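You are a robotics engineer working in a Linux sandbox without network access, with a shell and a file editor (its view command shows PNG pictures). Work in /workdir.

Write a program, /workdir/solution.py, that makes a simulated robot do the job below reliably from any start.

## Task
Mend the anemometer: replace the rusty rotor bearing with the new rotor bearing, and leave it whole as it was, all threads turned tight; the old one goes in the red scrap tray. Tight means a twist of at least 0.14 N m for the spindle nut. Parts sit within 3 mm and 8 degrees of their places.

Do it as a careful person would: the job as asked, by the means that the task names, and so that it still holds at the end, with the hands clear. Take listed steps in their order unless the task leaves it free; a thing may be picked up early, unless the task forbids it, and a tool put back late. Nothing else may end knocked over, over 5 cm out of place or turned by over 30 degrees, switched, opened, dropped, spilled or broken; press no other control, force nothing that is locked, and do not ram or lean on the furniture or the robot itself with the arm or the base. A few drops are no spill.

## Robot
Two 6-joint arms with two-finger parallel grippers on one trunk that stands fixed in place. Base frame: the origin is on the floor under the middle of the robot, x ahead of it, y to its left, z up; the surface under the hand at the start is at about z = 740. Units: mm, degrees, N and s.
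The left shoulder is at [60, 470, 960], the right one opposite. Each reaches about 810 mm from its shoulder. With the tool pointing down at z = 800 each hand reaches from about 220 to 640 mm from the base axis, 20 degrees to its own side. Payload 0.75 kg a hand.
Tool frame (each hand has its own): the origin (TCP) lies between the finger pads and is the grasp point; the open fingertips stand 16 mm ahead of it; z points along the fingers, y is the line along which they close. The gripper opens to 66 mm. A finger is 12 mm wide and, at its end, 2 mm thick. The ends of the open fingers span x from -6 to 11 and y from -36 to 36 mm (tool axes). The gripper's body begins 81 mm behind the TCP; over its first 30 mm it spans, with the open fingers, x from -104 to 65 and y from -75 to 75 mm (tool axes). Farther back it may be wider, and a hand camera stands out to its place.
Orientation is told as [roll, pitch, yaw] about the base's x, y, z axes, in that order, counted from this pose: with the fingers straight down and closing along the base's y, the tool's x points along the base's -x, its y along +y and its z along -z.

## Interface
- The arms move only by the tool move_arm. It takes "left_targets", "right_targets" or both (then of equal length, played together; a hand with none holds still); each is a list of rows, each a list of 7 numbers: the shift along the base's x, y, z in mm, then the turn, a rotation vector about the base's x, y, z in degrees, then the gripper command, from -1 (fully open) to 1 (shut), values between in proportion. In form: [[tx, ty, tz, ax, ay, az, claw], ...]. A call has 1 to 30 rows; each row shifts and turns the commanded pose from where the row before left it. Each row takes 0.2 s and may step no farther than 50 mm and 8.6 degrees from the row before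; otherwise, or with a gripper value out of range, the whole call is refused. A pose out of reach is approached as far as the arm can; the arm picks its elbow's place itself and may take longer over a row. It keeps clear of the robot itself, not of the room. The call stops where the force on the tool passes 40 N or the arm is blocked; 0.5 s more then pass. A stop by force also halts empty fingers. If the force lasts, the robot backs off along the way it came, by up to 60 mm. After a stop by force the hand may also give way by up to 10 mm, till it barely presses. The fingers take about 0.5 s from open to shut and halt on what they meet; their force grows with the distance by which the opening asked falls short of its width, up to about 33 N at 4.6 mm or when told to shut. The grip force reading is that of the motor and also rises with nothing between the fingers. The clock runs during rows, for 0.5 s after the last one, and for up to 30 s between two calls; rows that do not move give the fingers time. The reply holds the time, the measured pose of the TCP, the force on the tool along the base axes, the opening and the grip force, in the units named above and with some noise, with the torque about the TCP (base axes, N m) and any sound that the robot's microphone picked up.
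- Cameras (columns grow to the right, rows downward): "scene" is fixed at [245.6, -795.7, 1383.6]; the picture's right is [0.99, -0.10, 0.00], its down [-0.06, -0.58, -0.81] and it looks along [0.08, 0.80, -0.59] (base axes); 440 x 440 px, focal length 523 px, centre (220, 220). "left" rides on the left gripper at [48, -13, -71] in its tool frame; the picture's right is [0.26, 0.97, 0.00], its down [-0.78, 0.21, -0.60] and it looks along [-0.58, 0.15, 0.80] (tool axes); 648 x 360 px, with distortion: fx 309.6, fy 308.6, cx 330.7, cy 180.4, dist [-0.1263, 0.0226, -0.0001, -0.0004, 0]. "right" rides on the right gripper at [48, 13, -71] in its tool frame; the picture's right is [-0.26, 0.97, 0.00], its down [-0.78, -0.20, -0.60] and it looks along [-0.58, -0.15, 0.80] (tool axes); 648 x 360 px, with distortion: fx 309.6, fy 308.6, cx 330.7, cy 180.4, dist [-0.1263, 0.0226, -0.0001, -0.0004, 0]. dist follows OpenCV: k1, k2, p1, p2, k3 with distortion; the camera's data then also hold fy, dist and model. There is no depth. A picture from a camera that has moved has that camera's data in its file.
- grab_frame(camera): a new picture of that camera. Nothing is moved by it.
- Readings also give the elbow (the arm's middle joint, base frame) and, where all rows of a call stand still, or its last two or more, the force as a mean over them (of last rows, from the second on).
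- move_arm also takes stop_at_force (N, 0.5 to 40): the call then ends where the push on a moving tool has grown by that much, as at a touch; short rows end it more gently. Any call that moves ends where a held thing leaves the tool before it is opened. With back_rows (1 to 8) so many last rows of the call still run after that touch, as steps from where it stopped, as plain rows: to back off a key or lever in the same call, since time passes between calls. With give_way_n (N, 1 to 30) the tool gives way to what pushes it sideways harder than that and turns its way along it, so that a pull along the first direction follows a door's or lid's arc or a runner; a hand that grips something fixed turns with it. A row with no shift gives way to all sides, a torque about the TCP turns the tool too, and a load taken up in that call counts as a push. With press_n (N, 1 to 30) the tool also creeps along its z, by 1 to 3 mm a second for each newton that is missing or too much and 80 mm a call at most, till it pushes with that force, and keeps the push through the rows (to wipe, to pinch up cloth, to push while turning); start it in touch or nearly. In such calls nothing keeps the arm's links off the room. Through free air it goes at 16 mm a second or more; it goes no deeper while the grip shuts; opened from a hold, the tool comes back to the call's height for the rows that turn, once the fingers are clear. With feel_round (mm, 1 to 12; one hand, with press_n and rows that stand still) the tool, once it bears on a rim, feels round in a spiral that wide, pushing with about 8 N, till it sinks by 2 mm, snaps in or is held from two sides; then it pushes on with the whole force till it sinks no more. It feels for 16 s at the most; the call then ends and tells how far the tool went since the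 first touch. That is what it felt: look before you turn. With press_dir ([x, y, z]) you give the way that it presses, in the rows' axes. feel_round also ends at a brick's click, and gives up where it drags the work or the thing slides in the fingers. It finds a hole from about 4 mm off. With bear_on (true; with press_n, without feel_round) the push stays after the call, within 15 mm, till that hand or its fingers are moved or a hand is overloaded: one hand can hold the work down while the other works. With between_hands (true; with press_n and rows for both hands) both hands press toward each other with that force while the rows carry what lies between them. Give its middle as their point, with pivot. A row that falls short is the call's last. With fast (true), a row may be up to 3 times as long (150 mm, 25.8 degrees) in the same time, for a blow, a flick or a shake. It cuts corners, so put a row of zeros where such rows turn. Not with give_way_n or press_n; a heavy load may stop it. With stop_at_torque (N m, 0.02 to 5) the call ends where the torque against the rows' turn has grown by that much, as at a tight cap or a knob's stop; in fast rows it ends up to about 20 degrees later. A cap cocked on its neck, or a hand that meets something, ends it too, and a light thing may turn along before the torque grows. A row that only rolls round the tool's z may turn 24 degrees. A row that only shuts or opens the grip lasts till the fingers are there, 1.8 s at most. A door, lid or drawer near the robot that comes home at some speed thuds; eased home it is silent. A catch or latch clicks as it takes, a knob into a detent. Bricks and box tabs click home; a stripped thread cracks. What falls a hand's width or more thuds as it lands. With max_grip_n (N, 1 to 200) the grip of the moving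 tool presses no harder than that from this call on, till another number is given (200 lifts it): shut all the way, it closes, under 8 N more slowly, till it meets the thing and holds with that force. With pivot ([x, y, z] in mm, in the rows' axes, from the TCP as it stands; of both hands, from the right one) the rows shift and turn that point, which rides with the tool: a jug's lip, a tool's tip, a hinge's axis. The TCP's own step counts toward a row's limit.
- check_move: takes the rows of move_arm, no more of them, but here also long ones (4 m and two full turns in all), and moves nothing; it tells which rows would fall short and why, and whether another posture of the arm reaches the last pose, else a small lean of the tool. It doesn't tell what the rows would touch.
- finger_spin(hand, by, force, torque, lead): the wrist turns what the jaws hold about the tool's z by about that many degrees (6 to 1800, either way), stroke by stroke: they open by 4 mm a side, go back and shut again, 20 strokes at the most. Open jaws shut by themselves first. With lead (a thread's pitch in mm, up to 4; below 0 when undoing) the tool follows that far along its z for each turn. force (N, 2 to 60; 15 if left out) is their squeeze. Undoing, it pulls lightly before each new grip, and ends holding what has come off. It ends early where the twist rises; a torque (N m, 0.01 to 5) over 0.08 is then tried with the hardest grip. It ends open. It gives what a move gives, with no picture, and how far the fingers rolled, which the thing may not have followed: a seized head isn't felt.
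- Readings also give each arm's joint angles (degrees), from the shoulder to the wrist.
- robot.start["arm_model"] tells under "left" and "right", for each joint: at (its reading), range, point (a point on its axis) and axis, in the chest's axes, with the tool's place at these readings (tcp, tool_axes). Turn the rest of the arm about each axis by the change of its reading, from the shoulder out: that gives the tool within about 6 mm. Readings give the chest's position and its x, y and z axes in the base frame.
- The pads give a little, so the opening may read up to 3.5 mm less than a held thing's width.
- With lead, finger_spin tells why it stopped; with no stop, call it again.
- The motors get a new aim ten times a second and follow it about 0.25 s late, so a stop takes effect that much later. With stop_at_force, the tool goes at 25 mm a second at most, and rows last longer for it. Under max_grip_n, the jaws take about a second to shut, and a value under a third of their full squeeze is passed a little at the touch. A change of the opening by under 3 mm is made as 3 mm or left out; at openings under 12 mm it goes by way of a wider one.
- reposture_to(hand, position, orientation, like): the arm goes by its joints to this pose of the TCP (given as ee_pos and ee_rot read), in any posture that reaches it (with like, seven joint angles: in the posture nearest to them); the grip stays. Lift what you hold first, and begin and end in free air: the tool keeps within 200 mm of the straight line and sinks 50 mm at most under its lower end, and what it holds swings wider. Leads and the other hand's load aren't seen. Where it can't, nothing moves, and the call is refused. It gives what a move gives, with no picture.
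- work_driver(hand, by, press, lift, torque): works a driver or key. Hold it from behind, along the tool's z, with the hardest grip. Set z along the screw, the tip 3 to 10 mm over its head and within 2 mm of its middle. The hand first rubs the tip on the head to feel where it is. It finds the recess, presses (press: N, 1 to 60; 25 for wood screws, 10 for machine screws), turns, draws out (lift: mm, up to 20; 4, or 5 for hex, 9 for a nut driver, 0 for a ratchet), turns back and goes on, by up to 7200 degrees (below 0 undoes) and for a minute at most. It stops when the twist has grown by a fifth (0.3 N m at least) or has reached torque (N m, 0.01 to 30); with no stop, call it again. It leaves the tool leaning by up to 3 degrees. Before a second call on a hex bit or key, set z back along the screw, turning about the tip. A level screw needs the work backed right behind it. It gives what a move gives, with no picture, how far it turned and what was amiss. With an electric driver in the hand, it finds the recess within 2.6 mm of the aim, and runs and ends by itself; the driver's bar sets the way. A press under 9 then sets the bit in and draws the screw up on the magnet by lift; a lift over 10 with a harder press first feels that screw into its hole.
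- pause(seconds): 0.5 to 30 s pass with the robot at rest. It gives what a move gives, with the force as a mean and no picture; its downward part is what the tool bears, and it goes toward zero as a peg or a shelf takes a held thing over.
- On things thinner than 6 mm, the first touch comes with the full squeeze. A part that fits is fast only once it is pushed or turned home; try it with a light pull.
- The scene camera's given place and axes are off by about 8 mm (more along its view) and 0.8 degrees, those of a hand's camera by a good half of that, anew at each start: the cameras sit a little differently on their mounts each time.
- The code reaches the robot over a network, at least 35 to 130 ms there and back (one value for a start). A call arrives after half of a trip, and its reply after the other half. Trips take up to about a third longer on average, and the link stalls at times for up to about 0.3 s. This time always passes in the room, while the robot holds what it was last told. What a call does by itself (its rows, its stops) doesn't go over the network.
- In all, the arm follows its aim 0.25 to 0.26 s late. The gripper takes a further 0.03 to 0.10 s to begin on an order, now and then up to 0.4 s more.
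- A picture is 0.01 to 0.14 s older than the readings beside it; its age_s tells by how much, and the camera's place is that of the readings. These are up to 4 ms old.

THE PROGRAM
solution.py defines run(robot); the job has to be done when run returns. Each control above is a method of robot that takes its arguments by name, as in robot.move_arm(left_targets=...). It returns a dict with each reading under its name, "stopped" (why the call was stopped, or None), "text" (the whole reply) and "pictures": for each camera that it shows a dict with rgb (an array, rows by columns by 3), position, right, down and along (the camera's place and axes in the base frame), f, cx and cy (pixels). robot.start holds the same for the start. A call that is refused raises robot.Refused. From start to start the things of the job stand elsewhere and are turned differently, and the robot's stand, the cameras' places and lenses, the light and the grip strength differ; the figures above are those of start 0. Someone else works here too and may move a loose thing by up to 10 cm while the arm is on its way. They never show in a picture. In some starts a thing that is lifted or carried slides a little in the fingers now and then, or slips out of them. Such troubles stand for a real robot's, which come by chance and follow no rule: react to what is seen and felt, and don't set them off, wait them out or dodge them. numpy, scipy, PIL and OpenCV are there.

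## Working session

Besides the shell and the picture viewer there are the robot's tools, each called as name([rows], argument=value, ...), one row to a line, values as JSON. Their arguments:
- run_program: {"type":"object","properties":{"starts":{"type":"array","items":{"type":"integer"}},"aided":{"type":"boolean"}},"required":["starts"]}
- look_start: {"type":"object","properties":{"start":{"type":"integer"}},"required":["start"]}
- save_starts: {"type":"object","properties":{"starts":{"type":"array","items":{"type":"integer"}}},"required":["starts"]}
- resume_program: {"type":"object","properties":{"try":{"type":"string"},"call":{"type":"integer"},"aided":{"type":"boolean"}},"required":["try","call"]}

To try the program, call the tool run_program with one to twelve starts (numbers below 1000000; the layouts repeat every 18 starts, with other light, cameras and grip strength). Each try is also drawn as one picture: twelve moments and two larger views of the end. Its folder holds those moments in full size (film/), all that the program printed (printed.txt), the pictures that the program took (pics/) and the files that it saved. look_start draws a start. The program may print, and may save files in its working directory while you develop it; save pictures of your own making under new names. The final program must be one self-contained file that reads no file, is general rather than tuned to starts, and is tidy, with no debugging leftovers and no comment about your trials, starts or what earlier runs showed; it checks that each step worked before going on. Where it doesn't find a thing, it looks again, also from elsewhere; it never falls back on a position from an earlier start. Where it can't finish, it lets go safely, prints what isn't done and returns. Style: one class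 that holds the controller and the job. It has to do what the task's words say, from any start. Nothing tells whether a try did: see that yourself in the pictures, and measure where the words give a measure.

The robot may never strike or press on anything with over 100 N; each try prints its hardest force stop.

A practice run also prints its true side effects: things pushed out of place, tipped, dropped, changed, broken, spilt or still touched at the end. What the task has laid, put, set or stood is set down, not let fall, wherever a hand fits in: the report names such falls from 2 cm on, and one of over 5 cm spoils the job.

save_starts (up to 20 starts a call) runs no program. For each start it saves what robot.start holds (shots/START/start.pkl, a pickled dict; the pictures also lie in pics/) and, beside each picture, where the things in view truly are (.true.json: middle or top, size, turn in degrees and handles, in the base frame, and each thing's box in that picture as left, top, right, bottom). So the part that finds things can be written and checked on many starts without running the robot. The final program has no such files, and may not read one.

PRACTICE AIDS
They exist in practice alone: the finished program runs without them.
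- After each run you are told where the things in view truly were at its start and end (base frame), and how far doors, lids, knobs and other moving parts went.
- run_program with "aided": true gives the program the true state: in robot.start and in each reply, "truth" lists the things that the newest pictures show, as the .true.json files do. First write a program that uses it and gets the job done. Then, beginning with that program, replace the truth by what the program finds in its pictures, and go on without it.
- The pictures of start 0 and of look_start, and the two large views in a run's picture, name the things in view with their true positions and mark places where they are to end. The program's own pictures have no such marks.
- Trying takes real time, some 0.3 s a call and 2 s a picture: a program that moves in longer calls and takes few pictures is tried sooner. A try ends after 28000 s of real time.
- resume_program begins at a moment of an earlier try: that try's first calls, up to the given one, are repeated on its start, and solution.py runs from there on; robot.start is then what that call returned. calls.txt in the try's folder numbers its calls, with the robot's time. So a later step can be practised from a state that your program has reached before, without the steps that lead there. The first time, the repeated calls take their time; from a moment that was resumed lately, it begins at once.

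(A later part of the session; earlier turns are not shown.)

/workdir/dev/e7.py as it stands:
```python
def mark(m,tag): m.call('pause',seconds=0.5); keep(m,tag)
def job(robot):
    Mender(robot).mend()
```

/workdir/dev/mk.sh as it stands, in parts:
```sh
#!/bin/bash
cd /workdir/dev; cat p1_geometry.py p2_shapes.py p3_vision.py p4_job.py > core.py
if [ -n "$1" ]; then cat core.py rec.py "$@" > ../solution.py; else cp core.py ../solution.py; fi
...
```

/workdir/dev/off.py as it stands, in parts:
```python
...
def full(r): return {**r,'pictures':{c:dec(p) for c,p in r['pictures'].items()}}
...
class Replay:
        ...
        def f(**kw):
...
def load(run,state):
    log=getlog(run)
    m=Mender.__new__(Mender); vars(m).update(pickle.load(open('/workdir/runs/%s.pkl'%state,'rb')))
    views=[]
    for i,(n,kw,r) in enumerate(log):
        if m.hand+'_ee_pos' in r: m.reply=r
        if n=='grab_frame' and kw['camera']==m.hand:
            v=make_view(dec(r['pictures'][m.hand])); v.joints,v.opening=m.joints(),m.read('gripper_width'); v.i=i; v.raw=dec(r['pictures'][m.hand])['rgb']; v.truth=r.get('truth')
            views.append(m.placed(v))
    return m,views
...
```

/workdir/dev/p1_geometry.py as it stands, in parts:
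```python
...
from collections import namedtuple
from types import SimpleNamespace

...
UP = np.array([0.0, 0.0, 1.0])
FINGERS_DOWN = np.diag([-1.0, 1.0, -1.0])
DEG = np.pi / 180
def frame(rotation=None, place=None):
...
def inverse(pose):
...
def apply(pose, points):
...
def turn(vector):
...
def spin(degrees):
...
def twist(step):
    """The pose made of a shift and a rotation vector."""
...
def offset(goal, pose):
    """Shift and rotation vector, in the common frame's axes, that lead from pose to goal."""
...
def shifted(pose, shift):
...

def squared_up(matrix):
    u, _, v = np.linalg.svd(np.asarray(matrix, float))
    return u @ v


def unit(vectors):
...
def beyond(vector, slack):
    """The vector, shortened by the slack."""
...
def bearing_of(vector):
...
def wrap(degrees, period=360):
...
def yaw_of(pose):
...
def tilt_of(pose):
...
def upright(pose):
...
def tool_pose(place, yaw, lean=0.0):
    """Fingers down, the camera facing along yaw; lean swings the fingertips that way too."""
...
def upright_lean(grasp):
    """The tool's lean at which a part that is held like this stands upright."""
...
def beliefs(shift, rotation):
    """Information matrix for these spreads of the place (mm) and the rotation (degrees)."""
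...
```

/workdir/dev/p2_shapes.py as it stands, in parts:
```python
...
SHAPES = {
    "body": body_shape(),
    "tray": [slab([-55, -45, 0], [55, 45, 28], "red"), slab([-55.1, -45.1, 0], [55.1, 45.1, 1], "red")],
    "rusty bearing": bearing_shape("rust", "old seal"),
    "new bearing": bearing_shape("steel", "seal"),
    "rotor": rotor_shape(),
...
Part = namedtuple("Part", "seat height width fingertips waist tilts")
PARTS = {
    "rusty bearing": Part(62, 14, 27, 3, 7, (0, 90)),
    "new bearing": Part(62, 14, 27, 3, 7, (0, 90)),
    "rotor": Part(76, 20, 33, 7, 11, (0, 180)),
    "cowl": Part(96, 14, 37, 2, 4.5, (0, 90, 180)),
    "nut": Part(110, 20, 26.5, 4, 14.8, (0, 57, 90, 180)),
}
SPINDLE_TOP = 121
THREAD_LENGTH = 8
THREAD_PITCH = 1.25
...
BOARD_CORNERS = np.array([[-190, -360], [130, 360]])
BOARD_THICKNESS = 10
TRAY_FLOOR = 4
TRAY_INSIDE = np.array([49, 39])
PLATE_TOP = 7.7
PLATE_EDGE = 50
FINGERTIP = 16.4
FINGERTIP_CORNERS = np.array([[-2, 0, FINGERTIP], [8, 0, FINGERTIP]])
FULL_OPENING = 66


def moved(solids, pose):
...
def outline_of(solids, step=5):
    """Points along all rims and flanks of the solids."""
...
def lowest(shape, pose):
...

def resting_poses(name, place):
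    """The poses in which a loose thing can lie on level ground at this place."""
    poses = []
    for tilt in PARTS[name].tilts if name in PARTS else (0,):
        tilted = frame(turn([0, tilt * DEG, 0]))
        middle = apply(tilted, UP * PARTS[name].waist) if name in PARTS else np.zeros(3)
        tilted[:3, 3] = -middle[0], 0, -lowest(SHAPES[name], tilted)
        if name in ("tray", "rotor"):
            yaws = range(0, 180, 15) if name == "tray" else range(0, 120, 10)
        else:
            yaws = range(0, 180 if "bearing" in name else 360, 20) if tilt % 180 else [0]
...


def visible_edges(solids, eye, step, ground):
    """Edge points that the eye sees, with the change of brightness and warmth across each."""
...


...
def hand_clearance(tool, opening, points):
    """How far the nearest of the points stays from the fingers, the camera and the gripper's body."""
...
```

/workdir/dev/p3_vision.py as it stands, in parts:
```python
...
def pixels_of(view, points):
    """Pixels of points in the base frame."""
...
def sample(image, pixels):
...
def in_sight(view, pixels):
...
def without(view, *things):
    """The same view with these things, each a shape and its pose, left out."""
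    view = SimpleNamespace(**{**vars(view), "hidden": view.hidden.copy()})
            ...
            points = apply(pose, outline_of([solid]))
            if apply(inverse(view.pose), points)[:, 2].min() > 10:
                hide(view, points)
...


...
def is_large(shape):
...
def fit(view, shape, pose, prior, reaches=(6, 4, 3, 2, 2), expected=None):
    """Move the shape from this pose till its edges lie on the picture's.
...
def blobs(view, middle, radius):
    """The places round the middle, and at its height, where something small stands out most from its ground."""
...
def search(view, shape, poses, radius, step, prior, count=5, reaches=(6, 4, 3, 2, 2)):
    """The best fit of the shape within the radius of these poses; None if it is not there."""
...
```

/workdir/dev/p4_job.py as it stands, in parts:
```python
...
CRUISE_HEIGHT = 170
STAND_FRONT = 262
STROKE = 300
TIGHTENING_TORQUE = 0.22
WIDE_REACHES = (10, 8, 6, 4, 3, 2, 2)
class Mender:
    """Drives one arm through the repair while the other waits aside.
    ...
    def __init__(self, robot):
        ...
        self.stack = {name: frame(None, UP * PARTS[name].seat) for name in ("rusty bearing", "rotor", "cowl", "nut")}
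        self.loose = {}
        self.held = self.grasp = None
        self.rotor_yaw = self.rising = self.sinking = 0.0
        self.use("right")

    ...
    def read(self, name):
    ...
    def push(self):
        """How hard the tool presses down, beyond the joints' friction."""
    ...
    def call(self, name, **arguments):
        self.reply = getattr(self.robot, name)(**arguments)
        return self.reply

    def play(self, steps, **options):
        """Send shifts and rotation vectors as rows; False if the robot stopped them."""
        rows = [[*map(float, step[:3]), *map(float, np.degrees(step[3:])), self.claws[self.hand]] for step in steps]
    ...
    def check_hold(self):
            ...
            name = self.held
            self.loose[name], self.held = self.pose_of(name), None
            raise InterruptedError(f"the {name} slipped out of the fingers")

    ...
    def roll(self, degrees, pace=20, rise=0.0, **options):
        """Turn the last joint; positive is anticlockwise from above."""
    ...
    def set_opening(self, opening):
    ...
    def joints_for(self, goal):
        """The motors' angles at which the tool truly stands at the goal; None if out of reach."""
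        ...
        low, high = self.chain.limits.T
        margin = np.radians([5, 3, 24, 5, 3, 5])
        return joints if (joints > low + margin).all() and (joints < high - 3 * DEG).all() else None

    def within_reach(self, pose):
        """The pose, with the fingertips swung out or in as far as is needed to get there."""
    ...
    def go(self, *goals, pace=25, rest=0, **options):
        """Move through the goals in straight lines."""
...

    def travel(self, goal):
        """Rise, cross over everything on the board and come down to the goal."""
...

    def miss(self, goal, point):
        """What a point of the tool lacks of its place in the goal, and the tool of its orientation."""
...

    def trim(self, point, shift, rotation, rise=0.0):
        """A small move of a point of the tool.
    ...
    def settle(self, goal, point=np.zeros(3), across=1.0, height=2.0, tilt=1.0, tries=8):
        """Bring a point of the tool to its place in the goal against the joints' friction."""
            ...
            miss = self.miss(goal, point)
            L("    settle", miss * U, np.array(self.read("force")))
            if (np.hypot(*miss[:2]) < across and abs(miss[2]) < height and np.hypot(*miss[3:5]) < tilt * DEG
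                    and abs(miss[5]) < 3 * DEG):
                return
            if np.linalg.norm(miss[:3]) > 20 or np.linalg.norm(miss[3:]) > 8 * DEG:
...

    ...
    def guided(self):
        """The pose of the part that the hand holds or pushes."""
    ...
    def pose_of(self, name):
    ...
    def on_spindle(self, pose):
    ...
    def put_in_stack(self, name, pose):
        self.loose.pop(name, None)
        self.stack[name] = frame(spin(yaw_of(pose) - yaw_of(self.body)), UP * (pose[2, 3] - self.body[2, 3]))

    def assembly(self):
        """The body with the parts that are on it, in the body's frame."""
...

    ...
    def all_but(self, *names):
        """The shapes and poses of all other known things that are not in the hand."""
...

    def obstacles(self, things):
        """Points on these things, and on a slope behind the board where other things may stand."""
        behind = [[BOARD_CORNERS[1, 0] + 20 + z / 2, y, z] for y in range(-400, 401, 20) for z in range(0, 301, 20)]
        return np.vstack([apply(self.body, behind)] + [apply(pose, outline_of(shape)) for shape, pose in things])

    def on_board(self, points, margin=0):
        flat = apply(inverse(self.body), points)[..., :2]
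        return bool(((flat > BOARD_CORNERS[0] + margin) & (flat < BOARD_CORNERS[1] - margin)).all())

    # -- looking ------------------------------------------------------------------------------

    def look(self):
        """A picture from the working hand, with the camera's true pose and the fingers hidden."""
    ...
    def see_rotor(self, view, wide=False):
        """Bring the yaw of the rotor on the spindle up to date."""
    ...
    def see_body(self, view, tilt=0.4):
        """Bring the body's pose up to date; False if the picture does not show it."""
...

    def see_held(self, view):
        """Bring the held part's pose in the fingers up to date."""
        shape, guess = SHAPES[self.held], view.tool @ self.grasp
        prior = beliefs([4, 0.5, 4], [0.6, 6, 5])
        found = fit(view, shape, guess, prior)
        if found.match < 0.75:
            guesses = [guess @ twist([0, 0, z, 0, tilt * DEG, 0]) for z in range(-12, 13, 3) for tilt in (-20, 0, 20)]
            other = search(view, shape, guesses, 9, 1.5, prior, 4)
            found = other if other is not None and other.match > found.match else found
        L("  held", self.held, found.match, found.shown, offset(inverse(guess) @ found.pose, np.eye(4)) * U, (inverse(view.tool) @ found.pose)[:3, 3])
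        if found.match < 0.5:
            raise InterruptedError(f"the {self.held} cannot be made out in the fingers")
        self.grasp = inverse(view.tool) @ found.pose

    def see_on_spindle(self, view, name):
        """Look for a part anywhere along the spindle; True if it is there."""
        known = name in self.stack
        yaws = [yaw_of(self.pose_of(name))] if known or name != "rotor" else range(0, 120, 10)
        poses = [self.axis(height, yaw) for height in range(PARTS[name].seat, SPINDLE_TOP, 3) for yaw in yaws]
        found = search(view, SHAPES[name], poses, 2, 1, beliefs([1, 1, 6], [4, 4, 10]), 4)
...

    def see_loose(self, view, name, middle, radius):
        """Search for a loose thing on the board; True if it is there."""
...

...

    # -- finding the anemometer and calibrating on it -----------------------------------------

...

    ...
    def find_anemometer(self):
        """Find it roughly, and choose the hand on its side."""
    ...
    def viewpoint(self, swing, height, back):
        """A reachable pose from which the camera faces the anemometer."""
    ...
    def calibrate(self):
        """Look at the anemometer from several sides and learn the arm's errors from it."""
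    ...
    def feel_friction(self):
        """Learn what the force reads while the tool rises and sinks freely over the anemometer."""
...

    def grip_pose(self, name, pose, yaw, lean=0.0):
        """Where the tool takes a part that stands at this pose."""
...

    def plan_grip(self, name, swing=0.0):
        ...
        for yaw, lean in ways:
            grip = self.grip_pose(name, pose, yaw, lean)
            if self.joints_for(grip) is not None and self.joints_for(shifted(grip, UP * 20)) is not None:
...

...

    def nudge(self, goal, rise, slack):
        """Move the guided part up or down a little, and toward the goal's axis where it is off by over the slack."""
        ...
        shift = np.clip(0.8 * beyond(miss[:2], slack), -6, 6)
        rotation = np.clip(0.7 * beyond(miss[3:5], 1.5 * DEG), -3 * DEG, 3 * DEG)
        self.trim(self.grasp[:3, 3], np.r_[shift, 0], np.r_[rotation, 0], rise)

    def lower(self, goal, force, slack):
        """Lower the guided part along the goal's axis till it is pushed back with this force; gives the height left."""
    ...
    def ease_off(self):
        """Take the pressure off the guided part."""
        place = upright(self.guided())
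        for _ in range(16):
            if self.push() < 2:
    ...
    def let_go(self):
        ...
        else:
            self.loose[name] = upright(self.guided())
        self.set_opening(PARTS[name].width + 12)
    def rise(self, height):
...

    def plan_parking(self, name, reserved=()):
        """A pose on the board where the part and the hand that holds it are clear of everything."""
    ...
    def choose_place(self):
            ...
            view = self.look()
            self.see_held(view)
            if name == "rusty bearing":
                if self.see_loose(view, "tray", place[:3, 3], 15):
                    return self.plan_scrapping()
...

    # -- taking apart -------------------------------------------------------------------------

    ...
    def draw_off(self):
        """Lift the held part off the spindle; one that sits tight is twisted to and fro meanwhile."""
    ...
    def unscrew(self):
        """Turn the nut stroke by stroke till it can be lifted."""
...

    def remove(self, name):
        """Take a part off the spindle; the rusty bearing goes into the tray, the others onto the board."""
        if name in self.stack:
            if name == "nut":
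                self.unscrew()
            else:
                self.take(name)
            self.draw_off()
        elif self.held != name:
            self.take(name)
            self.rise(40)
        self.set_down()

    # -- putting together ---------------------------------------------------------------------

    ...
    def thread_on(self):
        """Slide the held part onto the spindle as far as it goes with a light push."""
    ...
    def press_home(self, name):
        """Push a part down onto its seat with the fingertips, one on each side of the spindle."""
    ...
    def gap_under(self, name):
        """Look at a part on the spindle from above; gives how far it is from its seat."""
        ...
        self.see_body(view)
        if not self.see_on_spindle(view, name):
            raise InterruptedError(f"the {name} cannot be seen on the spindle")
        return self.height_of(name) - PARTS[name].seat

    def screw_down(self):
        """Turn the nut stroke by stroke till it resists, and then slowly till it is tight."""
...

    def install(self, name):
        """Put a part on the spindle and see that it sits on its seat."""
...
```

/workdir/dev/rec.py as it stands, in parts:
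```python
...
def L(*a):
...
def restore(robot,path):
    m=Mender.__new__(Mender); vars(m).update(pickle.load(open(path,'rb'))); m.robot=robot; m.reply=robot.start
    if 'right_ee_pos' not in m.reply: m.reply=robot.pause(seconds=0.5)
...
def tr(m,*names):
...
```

View /workdir/start0/pics/000_scene.png

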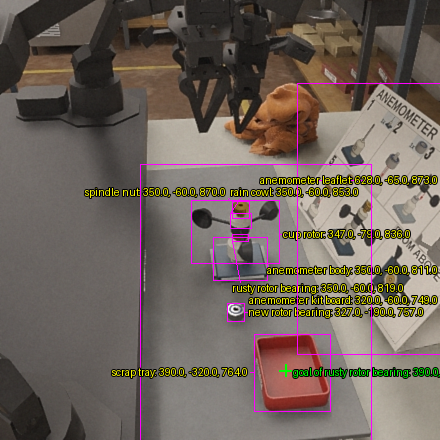

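```bash
cd /workdir/dev; cat > ed1.py <<'EOF'
import re
def sub(path, old, new, count=1):
    s=open(path).read()
    assert s.count(old)>=1, ("missing", old[:80])
    assert count!=1 or s.count(old)==1, ("many", old[:80])
    open(path,'w').write(s.replace(old,new))
def between(path, a, b, new):
    s=open(path).read()
    i=s.index(a); j=s.index(b,i+1) if b else len(s)
    open(path,'w').write(s[:i]+new+s[j:])
EOF
cat > ed2.py <<'EOF'
from ed1 import *
P1,P2,P3,P4='p1_geometry.py','p2_shapes.py','p3_vision.py','p4_job.py'
sub(P1,'''def squared_up(matrix):''','''def backed(tool, distance):
    return tool @ frame(None, -UP * distance)


def squared_up(matrix):''')
sub(P2,'"cowl": Part(96, 14, 37, 2, 4.5, (0, 90, 180)),','"cowl": Part(96, 14, 37, 2, 5.5, (0, 90, 180)),')
sub(P2,'SPINDLE_TOP = 121\n','ASSEMBLY = ("new bearing", "rotor", "cowl", "nut")\nSPINDLE_TOP = 121\n')
sub(P2,'FULL_OPENING = 66\n','FULL_OPENING = 66\nLEAN_RANGE = (-40, 48)\n')
between(P2,'def resting_poses(','def visible_edges(','''def resting_poses(name, tilt, place):
    """The poses in which a loose thing can lie at this place, tipped over by the tilt."""
    tilted = frame(turn([0, tilt * DEG, 0]))
    middle = apply(tilted, UP * PARTS[name].waist) if tilt else np.zeros(3)
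    tilted[:3, 3] = -middle[0], 0, -lowest(SHAPES[name], tilted)
    if name in ("tray", "rotor"):
        yaws = range(0, 180, 15) if name == "tray" else range(0, 120, 10)
    else:
        yaws = range(0, 180 if "bearing" in name else 360, 20) if tilt % 180 else [0]
    return [frame(spin(yaw), place) @ tilted for yaw in yaws]


''')
s=open(P2).read().rstrip('\n')+'''


def grip_pose(name, pose, yaw, lean=0.0):
    """Where the tool takes a part that is at this pose, with the fingertips clear of what it rests on."""
    part = PARTS[name]
    pads = apply(pose, UP * (part.fingertips + 5 if tilt_of(pose) < 25 else part.waist))
    grip = tool_pose(pads, yaw, lean) @ frame(None, [-1.8, 0, 5 - FINGERTIP])
    gap = apply(grip, FINGERTIP_CORNERS)[:, 2].min() - lowest(SHAPES[name][:2], pose)
    return shifted(grip, UP * max(0, 2 - gap))


def grasp_of(name, tool, pose):
    """A part's pose in the tool's frame once the fingers have squared it up; a bearing has no top or bottom."""
    seen, waist = inverse(tool) @ pose, UP * PARTS[name].waist
    rotation = turn([0, np.arctan2(seen[0, 2], seen[2, 2]), 0]) @ spin(180)
    if name == "rotor":
        rotation = rotation @ spin(wrap(yaw_of(pose) - yaw_of(tool), 120))
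    elif "bearing" in name and rotation[2, 2] > 0:
        rotation = rotation @ FINGERS_DOWN
    return frame(rotation, apply(seen, waist) * [1, 0, 1] - rotation @ waist)


def setting_lean(name, grasp):
    """The tool's lean at which the held part comes down flat, and as nearly upright as the hand allows."""
    leans = [wrap(upright_lean(grasp) + side * tilt) for tilt in PARTS[name].tilts for side in (1, -1)]
    possible = [lean for lean in leans if abs(lean - np.clip(lean, *LEAN_RANGE)) < 12]
    return np.clip((possible or leans)[0], *LEAN_RANGE)


def setting_pose(name, grasp, place, yaw, lean):
    """The held part's pose when it, or a fingertip, touches the ground at this place."""
    tool = tool_pose(np.zeros(3), yaw, lean)
    pose = tool @ grasp
    bottom = min(lowest(SHAPES[name], pose), apply(tool, FINGERTIP_CORNERS)[:, 2].min())
    return shifted(pose, place - np.r_[apply(pose, UP * PARTS[name].waist)[:2], bottom])


'''
open(P2,'w').write(s)
sub(P3,'''    """The same view with these things, each a shape and its pose, left out."""''','''    """The same view with these things, each a shape and its pose, left out, but for slabs that others may lie on."""''')
sub(P3,'if apply(inverse(view.pose), points)[:, 2].min() > 10:','if isinstance(solid, Cone) and apply(inverse(view.pose), points)[:, 2].min() > 10:')

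sub(P4,'''        self.loose = {}
        self.held = self.grasp = None
''','''        self.loose, self.missing = {}, {}
        self.held = self.grasp = None
        self.seated, self.scrapped = 0, False
''')
sub(P4,'''        self.reply = getattr(self.robot, name)(**arguments)
        return self.reply''','''        try:
            self.reply = getattr(self.robot, name)(**arguments)
        except self.robot.Refused as refusal:
            raise InterruptedError(f"the robot refused a move: {refusal}") from refusal
        return self.reply''')
sub(P4,'''            self.loose[name], self.held = self.pose_of(name), None
''','''            self.lose(name)
''')
sub(P4,'margin = np.radians([5, 3, 24, 5, 3, 5])\n        return joints if (joints > low + margin).all() and (joints < high - 3 * DEG).all() else None',
 'low = np.maximum(low + np.radians([5, 3, 24, 5, 3, 5]), np.radians([-360] * 4 + [25, -360]))\n        return joints if (joints > low).all() and (joints < high - 3 * DEG).all() else None')
between(P4,'    def travel(','    def miss(','''    def aloft(self, pose):
        return shifted(pose, UP * max(0, self.body[2, 3] + CRUISE_HEIGHT - pose[2, 3]))

    def travel(self, goal):
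        """Rise, cross over everything on the board and come down to the goal."""
        start = self.tool()
        way = offset(goal, start)
        if np.linalg.norm(way[:2]) < 12 and np.linalg.norm(way[3:]) < 20 * DEG:
            return self.go(goal)
        ends = np.array([np.r_[self.aloft(pose)[:3, 3], self.swing(pose)] for pose in (start, goal)])
        count = int(max(np.linalg.norm(ends[1, :3] - ends[0, :3]) / 100, abs(ends[1, 3] - ends[0, 3]) / 60)) + 1
        crossing = [tool_pose(end[:3], self.outward(end[:3]) + end[3]) for end in np.linspace(*ends, count + 1)]
        return self.go(*map(self.within_reach, [self.aloft(start), *crossing, self.aloft(goal)]), goal)

''')
sub(P4,'''            L("    settle", miss * U, np.array(self.read("force")))
''','''            L("    settle", miss * U, np.array(self.read("force")))
            if self.push() > 8:
                miss[2] = max(miss[2], 0)
''')
sub(P4,'''    def assembly(self):''','''    def lose(self, name):
        """Note that a thing is no longer where it was."""
        self.missing[name] = self.pose_of(name)[:3, 3]
        self.loose.pop(name, None)
        self.stack.pop(name, None)
        if name == self.held:
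            self.held = None

    def from_spindle(self, place):
        return np.linalg.norm((place - self.body[:3, 3])[:2])

    def assembly(self):''')
sub(P4,'''        self.loose.pop(name, None)
        self.stack[name] = frame(spin(yaw_of(pose)''','''        self.loose.pop(name, None)
        self.missing.pop(name, None)
        self.stack[name] = frame(spin(yaw_of(pose)''')
between(P4,'    def obstacles(','    def on_board(','''    def obstacles(self, things):
        """Points on these things, and on slopes behind and beside the board, where other things may stand."""
        (near, _), (far, end) = BOARD_CORNERS
        slopes = [[far + 20 + z / 2, y, z] for y in range(-500, 501, 20) for z in range(40, 301, 20)]
        slopes += [[x, side * (end + 20 + z / 2), z]
                   for x in range(near, far + 150, 20) for z in range(40, 301, 20) for side in (-1, 1)]
        return np.vstack([apply(self.body, slopes)] + [apply(pose, outline_of(shape)) for shape, pose in things])

''')
sub(P4,'''    # -- looking ---''','''    def ground_at(self, place):
        """The height and the stuff of what a part at this place lies on."""
        level = self.body[2, 3]
        if "tray" in self.loose and (np.abs(apply(inverse(self.loose["tray"]), place)[:2]) < TRAY_INSIDE).all():
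            return level + TRAY_FLOOR, "red"
        if np.abs(apply(inverse(self.body), place)[:2]).max() < PLATE_EDGE:
            return level + PLATE_TOP, "plate"
        return level - (0 if self.on_board(place) else BOARD_THICKNESS), "board"

    # -- looking ---''')
between(P4,'    def see_held(','    def see_on_spindle(','''    def see_held(self, view):
        """Bring the held part's pose in the fingers up to date; False if the picture does not show it."""
        shape, guess = SHAPES[self.held], view.tool @ self.grasp
        prior = beliefs([4, 0.5, 4], [0.6, 6, 5])
        found = fit(view, shape, guess, prior)
        if found.match < 0.75:
            guesses = [guess @ twist([0, 0, z, 0, tilt * DEG, 0]) for z in range(-12, 13, 3) for tilt in (-20, 0, 20)]
            other = search(view, shape, guesses, 9, 1.5, prior, 4)
            found = other if other is not None and other.match > found.match else found
        L("  held", self.held, found.match, found.shown, offset(inverse(guess) @ found.pose, np.eye(4)) * U, (inverse(view.tool) @ found.pose)[:3, 3])
        if found.match > 0.5:
            self.grasp = inverse(view.tool) @ found.pose
        return found.match > 0.5

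''')
sub(P4,'''        known = name in self.stack
        yaws = [yaw_of(self.pose_of(name))] if known or name != "rotor" else range(0, 120, 10)
''','''        yaws = [yaw_of(self.pose_of(name))] if name in self.stack else range(0, 120, 10) if name == "rotor" else [0]
''')
between(P4,'    def see_loose(','    # -- finding the anemometer','''    def fit_loose(self, view, name, place, radius):
        """The fits of a loose thing near this place, one for each way in which it can lie."""
        level, view.ground = (self.body[2, 3], "board") if is_large(SHAPES[name]) else self.ground_at(place)
        for tilt in PARTS[name].tilts if name in PARTS else (0,):
            poses = resting_poses(name, tilt, [*place[:2], level])
            prior = beliefs(2 if tilt % 180 else [8, 8, 1.5], 3 if tilt % 180 else [1, 1, 10])
            if tilt % 180:
                across = poses[0][:3, :3].T @ UP
                prior = beliefs(8, 10)
                prior[:3, :3] += np.outer(across, across) / 1.5 ** 2
            found = search(view, SHAPES[name], poses, radius, 2 if radius < 20 else 6, prior, 2 if radius < 20 else 6)
            if found is not None and self.on_board(found.pose[:3, 3], -80):
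                yield found

    def see_loose(self, view, name, middle, radius):
        """Search round the middle for a loose thing, however it lies; True if it is there."""
        view = without(view, *self.things(self.held), *self.all_but(name))
        places = [middle]
        if radius > 20 and not is_large(SHAPES[name]):
            places, radius = blobs(view, np.r_[middle[:2], self.body[2, 3] + 12], radius)[:10], 10
        fits = []
        for place in places:
            fits += self.fit_loose(view, name, place, radius)
            if any(found.merit > 0.8 for found in fits):
                break
        L("  loose", name, radius, *["| %.2f %.2f %s tilt %.0f" % (f.match, f.shown, apply(inverse(self.body), f.pose[:3, 3]), tilt_of(f.pose)) for f in fits])
        if fits:
            self.loose[name] = max(fits, key=lambda found: found.merit).pose
            self.missing.pop(name, None)
        return bool(fits)

    def see_again(self, view, name):
        """Bring a loose thing's pose up to date; False if it is not in its place any more."""
        place = apply(self.loose[name], UP * (PARTS[name].waist if name in PARTS else 0))
        if self.see_loose(view, name, place, 14):
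            return True
        if not self.see_loose(view, name, place, 120):
            self.lose(name)
        return False

    def lookouts(self, near):
        """Poses from which the camera covers the board, the nearest to this place first."""
        for swing, across in ((0, (130, -50)), (70, (250, 130, 10, -110)), (-70, (250, 130, 10, -110))):
            targets = [apply(self.body, [x, self.side * y, 0]) for x in (-130, -40, 50) for y in across]
            for target in sorted(targets, key=lambda target: np.linalg.norm(target - near)):
                yaw = yaw_of(self.body) + swing
                pose = tool_pose(target + spin(yaw) @ [-40, 0, 215], yaw)
                if np.linalg.norm((pose[:3, 3] - self.shoulder)[:2]) < 600 and abs(self.swing(pose)) < 140:
                    yield target, self.within_reach(pose)

    def survey(self):
        """Search the spindle and the board for the things that are missing; True if all are found."""
        for name, place in list(self.missing.items()):
            if self.from_spindle(place) < 40:
                self.travel(self.viewpoint(0, 175, 10))
                view = self.look()
                self.see_body(view)
                self.see_on_spindle(view, name)
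        for target, pose in self.lookouts(next(iter(self.missing.values()), self.body[:3, 3])):
            if not self.missing:
                break
            self.travel(pose)
            view = self.look()
            if "rotor" in self.stack:
                self.see_rotor(view)
            for name in list(self.missing):
                self.see_loose(view, name, target, 280)
        return not self.missing

''')
between(P4,'    def grip_pose(','    def nudge(','''    def grips(self, name, pose, swing):
        """The ways to take a part, each with its cost: first those that let the hand set it upright."""
        if name == "rotor":
            yaws, leans = yaw_of(pose) + np.array([60, 180, 300]), (0, 8, 16, -8, -16)
        elif 25 < tilt_of(pose) < 155:
            yaws, leans = bearing_of(pose[:3, 2]) + np.array([0, 180]), range(LEAN_RANGE[0], LEAN_RANGE[1] + 1, 8)
        else:
            yaws = self.outward(pose[:3, 3]) + np.arange(-120, 121, 15)
            leans = range(LEAN_RANGE[0], LEAN_RANGE[1] + 1, 8)
        ways = []
        for yaw in yaws:
            for lean in (0,) if name in self.stack else leans:
                grip = grip_pose(name, pose, yaw, lean)
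                level = 0 if name == "rusty bearing" else upright_lean(grasp_of(name, grip, pose))
                left = abs(level - np.clip(level, *LEAN_RANGE))
                ways.append((left + 0.3 * abs(lean) + 0.03 * abs(self.swing(grip) - swing), grip))
        return sorted(ways, key=lambda way: way[0])

    def clearance(self, name, grip, points):
        """The hand's least distance from the points on its way to the grip and back; below zero if out of reach."""
        if any(self.joints_for(pose) is None for pose in (grip, backed(grip, 20), shifted(grip, UP * 45))):
            return -np.inf
        way = [shifted(backed(grip, back), UP * rise) for back in (0, 38) for rise in range(0, 121, 30)]
        return min(hand_clearance(pose, PARTS[name].width + 14, points) for pose in way)

    def plan_grip(self, name, swing=0.0):
        """The best grip that is within reach and clear of other things; None if there is none."""
        pose = self.pose_of(name)
        points = self.obstacles(self.things(*self.loose) if name in self.stack else self.all_but(name))
        middle = apply(pose, UP * PARTS[name].waist)
        above = points[points[:, 2] > middle[2] + 40] - middle
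        if np.hypot(*above[:, :2].T).min() < PARTS[name].width / 2 + 2:
            return None
        best, least = None, np.inf
        for cost, grip in self.grips(name, pose, swing):
            if cost > least:
                break
            clearance = self.clearance(name, grip, points)
            if clearance > 0.5 and cost + max(0, 12 - clearance) < least:
                best, least = grip, cost + max(0, 12 - clearance)
        L("  grip", name, "cost", least, best is not None and (round(self.swing(best)), "lean", round(upright_lean(inverse(best)))))
        return best

    def approach(self, name):
        """Hover near the part and see where it is now; gives the grip."""
        grip = self.plan_grip(name)
        for _ in range(4):
            if grip is None:
                break
            self.travel(self.within_reach(backed(grip, 38)))
            self.set_opening(PARTS[name].width + 14)
            view = self.look()
            seen = self.see_body(view) if name in self.stack else self.see_again(view, name)
            if name in self.missing:
                raise InterruptedError(f"the {name} is no longer in its place")
            planned, grip = grip, self.plan_grip(name, self.swing(grip))
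            if seen and grip is not None and np.linalg.norm(offset(grip, planned)[3:]) < 20 * DEG:
                return grip
        raise InterruptedError(f"the {name} cannot be got at")

    def close_on(self, name):
        """Shut the fingers on the part that stands between them."""
        self.set_opening(0)
        if abs(self.read("gripper_width") - PARTS[name].width) > 4:
            self.set_opening(PARTS[name].width + 14)
            raise InterruptedError(f"the fingers did not close on the {name}")
        self.grasp = grasp_of(name, self.tool(), self.pose_of(name))
        self.stack.pop(name, None)
        self.loose.pop(name, None)
        self.held = name

    def take(self, name):
        grip = self.approach(name)
        self.go(backed(grip, 20), backed(grip, 4), pace=10)
        self.settle(grip)
        self.close_on(name)

''')
sub(P4,'''        rotation = np.clip(0.7 * beyond(miss[3:5], 1.5 * DEG), -3 * DEG, 3 * DEG)
        self.trim(self.grasp[:3, 3], np.r_[shift, 0], np.r_[rotation, 0], rise)''','''        rotation = np.r_[beyond(miss[3:5], 1.5 * DEG), beyond(miss[5:], DEG) * (self.held == "rotor")]
        self.trim(self.grasp[:3, 3], np.r_[shift, 0], np.clip(0.7 * rotation, -3 * DEG, 3 * DEG), rise)''')
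sub(P4,'        place = upright(self.guided())\n','        place = self.guided()\n')
sub(P4,'self.loose[name] = upright(self.guided())','self.loose[name] = self.guided()')
between(P4,'    def plan_parking(','    # -- taking apart','''    def plan_parking(self, name, grasp, reserved=()):
        """A pose on the board where the part and the hand that holds it are clear of everything."""
        things = self.all_but(name) + list(reserved)
        points, outline = self.obstacles(things), outline_of(SHAPES[name], 10)
        tree = cKDTree(np.vstack([apply(pose, outline_of(shape) * scale)[:, :2]
                                  for shape, pose in things for scale in (1, 0.6, 0.2)]))
        spots = apply(self.body, [[x, y, 0] for x in range(-160, 101, 10) for y in range(-330, 331, 10)
                                  if np.hypot(x, y) > UNDER_ROTOR + 10])
        reach = np.linalg.norm((spots - self.shoulder)[:, :2], axis=1)
        spots = spots[np.argsort(np.linalg.norm(spots - self.body[:3, 3], axis=1) + np.abs(reach - 440))]
        lean = setting_lean(name, grasp)
        left = wrap(upright_lean(grasp) - lean)
        next_lean = 0 if abs(left) < 25 else LEAN_RANGE[int(left < 0)]
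        swings = sorted(range(-120, 121, 20) if next_lean or abs(lean) > 20 else range(-60, 61, 20), key=abs)
        settings = [setting_pose(name, grasp, np.zeros(3), swing, lean) for swing in swings]
        for gap, farthest in ((40, 530), (28, 560), (15, 580)):
            for spot in spots:
                if not 290 < np.linalg.norm((spot - self.shoulder)[:2]) < farthest or tree.query(spot[:2])[0] < gap + 14:
                    continue
                for swing, setting in zip(swings, settings):
                    pose = frame(spin(self.outward(spot)), spot) @ setting
                    placed, tool = apply(pose, outline), pose @ inverse(grasp)
                    if (self.on_board(placed, 0 if name == "rotor" else 25) and tree.query(placed[:, :2])[0].min() > gap
                            and hand_clearance(tool, PARTS[name].width + 14, points) > 15):
                        again = grip_pose(name, pose, self.outward(spot) + swing, next_lean)
                        if all(self.clearance(name, shifted(grip, [-15, 0, 0]), points) > 0
                               and self.clearance(name, grip, points) > 15 for grip in (tool, again)):
                            return pose
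        raise RuntimeError(f"there is no room to put the {name} down")

    def plan_scrapping(self):
        """The middle of the tray, with the fingers opening along its length if the arm can reach that."""
        tray = self.loose["tray"]
        place, outward = tray[:3, 3] + UP * TRAY_FLOOR, self.outward(tray[:3, 3])
        lengthwise = outward + wrap(yaw_of(tray) + 90 - outward, 180)
        for yaw, lean in [(lengthwise, 0)] + [(outward, lean) for lean in (0, 8, 16, 24, -8, -16, -24)]:
            pose = setting_pose(self.held, self.grasp, place, yaw, lean)
            if all(self.joints_for(shifted(pose, UP * z) @ inverse(self.grasp)) is not None for z in (0, 45)):
                return pose
        raise RuntimeError("the tray is out of reach")

    def is_bare(self, view, name, pose):
        """Whether the picture shows nothing but board where the part is to stand."""
        middle = apply(pose, UP * PARTS[name].waist)[:2]
        outline = apply(pose, outline_of(SHAPES[name], 3))[:, :2] - middle
        points = middle + np.vstack([outline + margin * unit(outline) for margin in (-10, 0, 12, 25)])
        pixels = pixels_of(view, np.c_[points, np.full(len(points), self.body[2, 3])])
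        tones = sample(view.tones, pixels)[in_sight(without(view, *self.things(name), *self.all_but()), pixels)]
        return len(tones) < 10 or (np.abs(tones - np.median(tones, axis=0)) > (45, 25)).any(1).mean() < 0.03

    def plan_place(self):
        """Where the held part is to go; room is kept for the rotor while that is on the spindle."""
        if self.held == "rusty bearing":
            return self.plan_scrapping()
        reserved = []
        if "rotor" in self.stack:
            grasp = inverse(grip_pose("rotor", np.eye(4), 180))
            reserved = [(SHAPES["rotor"], self.plan_parking("rotor", grasp))]
        return self.plan_parking(self.held, self.grasp, reserved)

    def choose_place(self):
        """Hover over a place for the held part, and see that it is still fit for it."""
        name = self.held
        for attempt in range(4):
            if name == "rusty bearing" and "tray" in self.missing and not self.survey():
                raise RuntimeError("cannot find the tray")
            place = self.plan_place()
            tool = shifted(place, UP * 120) @ inverse(self.grasp)
            self.travel(self.within_reach(tool_pose(tool[:3, 3], yaw_of(tool) + 180)))
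            view = self.look()
            self.see_held(view)
            if name == "rusty bearing":
                if self.see_again(view, "tray"):
                    return self.plan_scrapping()
            elif attempt or self.is_bare(view, name, place):
                return place
            else:
                L("NOT BARE")
                for other in list(self.loose):
                    self.lose(other)
                self.survey()
        raise InterruptedError("the tray cannot be made out")

    def set_down(self):
        """Put the rusty bearing into the tray or another part onto the board, and see that it stays there."""
        name, place = self.held, self.choose_place()
        self.travel(shifted(place, UP * 45) @ inverse(self.grasp))
        if name == "rusty bearing":
            if not self.see_again(self.look(), "tray"):
                raise InterruptedError("the tray is no longer in its place")
            place = self.plan_scrapping()
        else:
            self.go(shifted(place, UP * 18) @ inverse(self.grasp), pace=12)
        if self.lower(place, 3.5, 2.0) > 6:
            raise InterruptedError(f"the {name} met something on its way down")
        self.let_go()
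        self.go(self.within_reach(backed(self.tool(), 45)), pace=12)
        self.scrapped = self.scrapped or name == "rusty bearing"
        self.see_again(self.look(), name)
        tr(self, name.split()[0])

''')
sub(P4,'self.grip_pose(','grip_pose(',0)
between(P4,'    def remove(','    # -- putting together','''    def remove(self, name):
        """Take the topmost part off the spindle and put it away."""
        self.seated = min(self.seated, ASSEMBLY.index(name) if name in ASSEMBLY else 0)
        if name == "nut":
            self.unscrew()
        else:
            self.take(name)
        self.draw_off()
        self.set_down()

''')
sub(P4,'''        self.see_held(view)
        if not self.see_body(view):
            raise InterruptedError("the spindle cannot be made out")''','''        if not self.see_held(view) or abs(upright_lean(self.grasp)) > 25:
            raise InterruptedError(f"the {name} does not sit well in the fingers")
        if not self.see_body(view):
            raise InterruptedError("the spindle cannot be made out")''')
sub(P4,'''        if not self.see_on_spindle(view, name):
            raise InterruptedError(f"the {name} cannot be seen on the spindle")''','''        if not self.see_on_spindle(view, name):
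            self.lose(name)
            raise InterruptedError(f"the {name} cannot be seen on the spindle")''')
between(P4,'    def install(',None,'''    def rotor_turn(self):
        """How far the rotor on the spindle has to be turned to stand as it did."""
        return wrap(self.rotor_yaw - yaw_of(self.stack["rotor"]), 120)

    def install(self, name):
        """Put a part on the spindle and see that it sits on its seat; one taken aslant is first stood up."""
        if name not in self.stack:
            self.take(name)
            self.rise(40)
            if abs(upright_lean(self.grasp)) > 12:
                return self.set_down()
            self.thread_on()
        if name == "nut":
            self.screw_down()
        elif self.held:
            self.let_go()
        if name != "nut" and self.gap_under(name) > 1.5:
            self.press_home(name)
        if name == "rotor" and abs(self.rotor_turn()) > 4:
            L("ALIGN", self.rotor_turn())
            self.take(name)
            self.roll(wrap(self.rotor_yaw + yaw_of(self.body) - yaw_of(self.guided()), 120), 5)
            self.let_go()
        if self.gap_under(name) > 1.8:
            raise InterruptedError(f"the {name} does not reach its seat")
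        self.stack[name][2, 3] = PARTS[name].seat
        self.seated += 1
        mark(self, "on_" + name.split()[0])

    # -- the job ------------------------------------------------------------------------------

    def strays(self):
        """Loose parts that have to be moved before the work can go on."""
        return [name for name, pose in self.loose.items() if name in PARTS and (
            not self.scrapped if name == "rusty bearing" else self.from_spindle(pose[:3, 3]) < UNDER_ROTOR)]

    def uncover(self, trouble):
        """Take off the next part that may hide another or bar the way to it."""
        covers = [name for name in ASSEMBLY[1:] if name in self.stack]
        if not covers:
            raise RuntimeError(trouble)
        self.remove(covers[-1])

    def step(self):
        """Do what the state of the work calls for next."""
        if self.held:
            return self.set_down()
        if self.missing and not self.survey():
            return self.uncover("cannot find the " + " and the ".join(self.missing))
        for name in self.strays():
            if self.plan_grip(name) is None:
                return self.uncover(f"cannot get at the {name}")
            self.take(name)
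            self.rise(40)
            return self.set_down()
        top = max(self.stack, key=lambda name: PARTS[name].seat, default=None)
        if top is not None and top not in ASSEMBLY[:self.seated + 1] or "rusty bearing" in self.stack:
            self.remove(top)
            return mark(self, "off_" + top.split()[0])
        return self.install(ASSEMBLY[self.seated])

    def get_clear(self):
        """Leave a part that is on the spindle there, and rise from where the hand was stopped."""
        if self.held and self.on_spindle(self.guided()):
            self.let_go()
        if not self.held:
            self.set_opening(max(self.read("gripper_width"), 42))
        self.rise(40)

    def work(self):
        setbacks, upset = 0, False
        for _ in range(60):
            try:
                if upset:
                    self.get_clear()
                upset = False
                if self.seated == len(ASSEMBLY):
                    return self.rise(60)
                self.step()
            except InterruptedError as setback:
                L("SETBACK", setback)
                tr(self, "nut", "cowl", "rotor")
                setbacks, upset = setbacks + 1, True
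                if setbacks > 20:
                    raise
        raise RuntimeError("the work makes no headway")

    def give_up(self, trouble):
        """Put down what is held, get clear and tell what is left undone."""
        L("GIVE UP", traceback.format_exc())
        for action in (self.get_clear, lambda: self.held and self.set_down(), lambda: self.rise(60)):
            with suppress(InterruptedError, RuntimeError):
                if self.body is not None:
                    action()
        undone = [f"the {name} is not fitted" for name in ASSEMBLY[self.seated:]]
        undone += [] if self.scrapped else ["the rusty bearing is not in the tray"]
        print(f"Stopped because {trouble}. Not done: {'; '.join(undone)}.")

    def mend(self):
        try:
            self.find_anemometer()
            self.calibrate()
            self.feel_friction()
            self.missing = {name: apply(self.body, [-130, self.side * 130, 0]) for name in ("tray", "new bearing")}
            self.survey()
            mark(self, "ready")
            self.work()
            print("The anemometer has its new bearing, the nut is tight and the rusty bearing is in the tray.")
        except (InterruptedError, RuntimeError) as trouble:
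            self.give_up(trouble)
''')
sub(P4,'STAND_FRONT = 262\n','STAND_FRONT = 262\nUNDER_ROTOR = 110\n')
sub(P1,'from types import','from contextlib import suppress\nfrom types import')
sub('rec.py',"m=Mender.__new__(Mender); vars(m).update(pickle.load(open(path,'rb')));","m=Mender.__new__(Mender); m.missing={}; m.seated=0; m.scrapped=False; vars(m).update(pickle.load(open(path,'rb')));")
sub('off.py',"m=Mender.__new__(Mender); vars(m)","m=Mender.__new__(Mender); m.missing={}; m.seated=0; m.scrapped=False; vars(m)")
EOF
python3 ed2.py && ./mk.sh e7.py && echo ok
```

```text
ok
```

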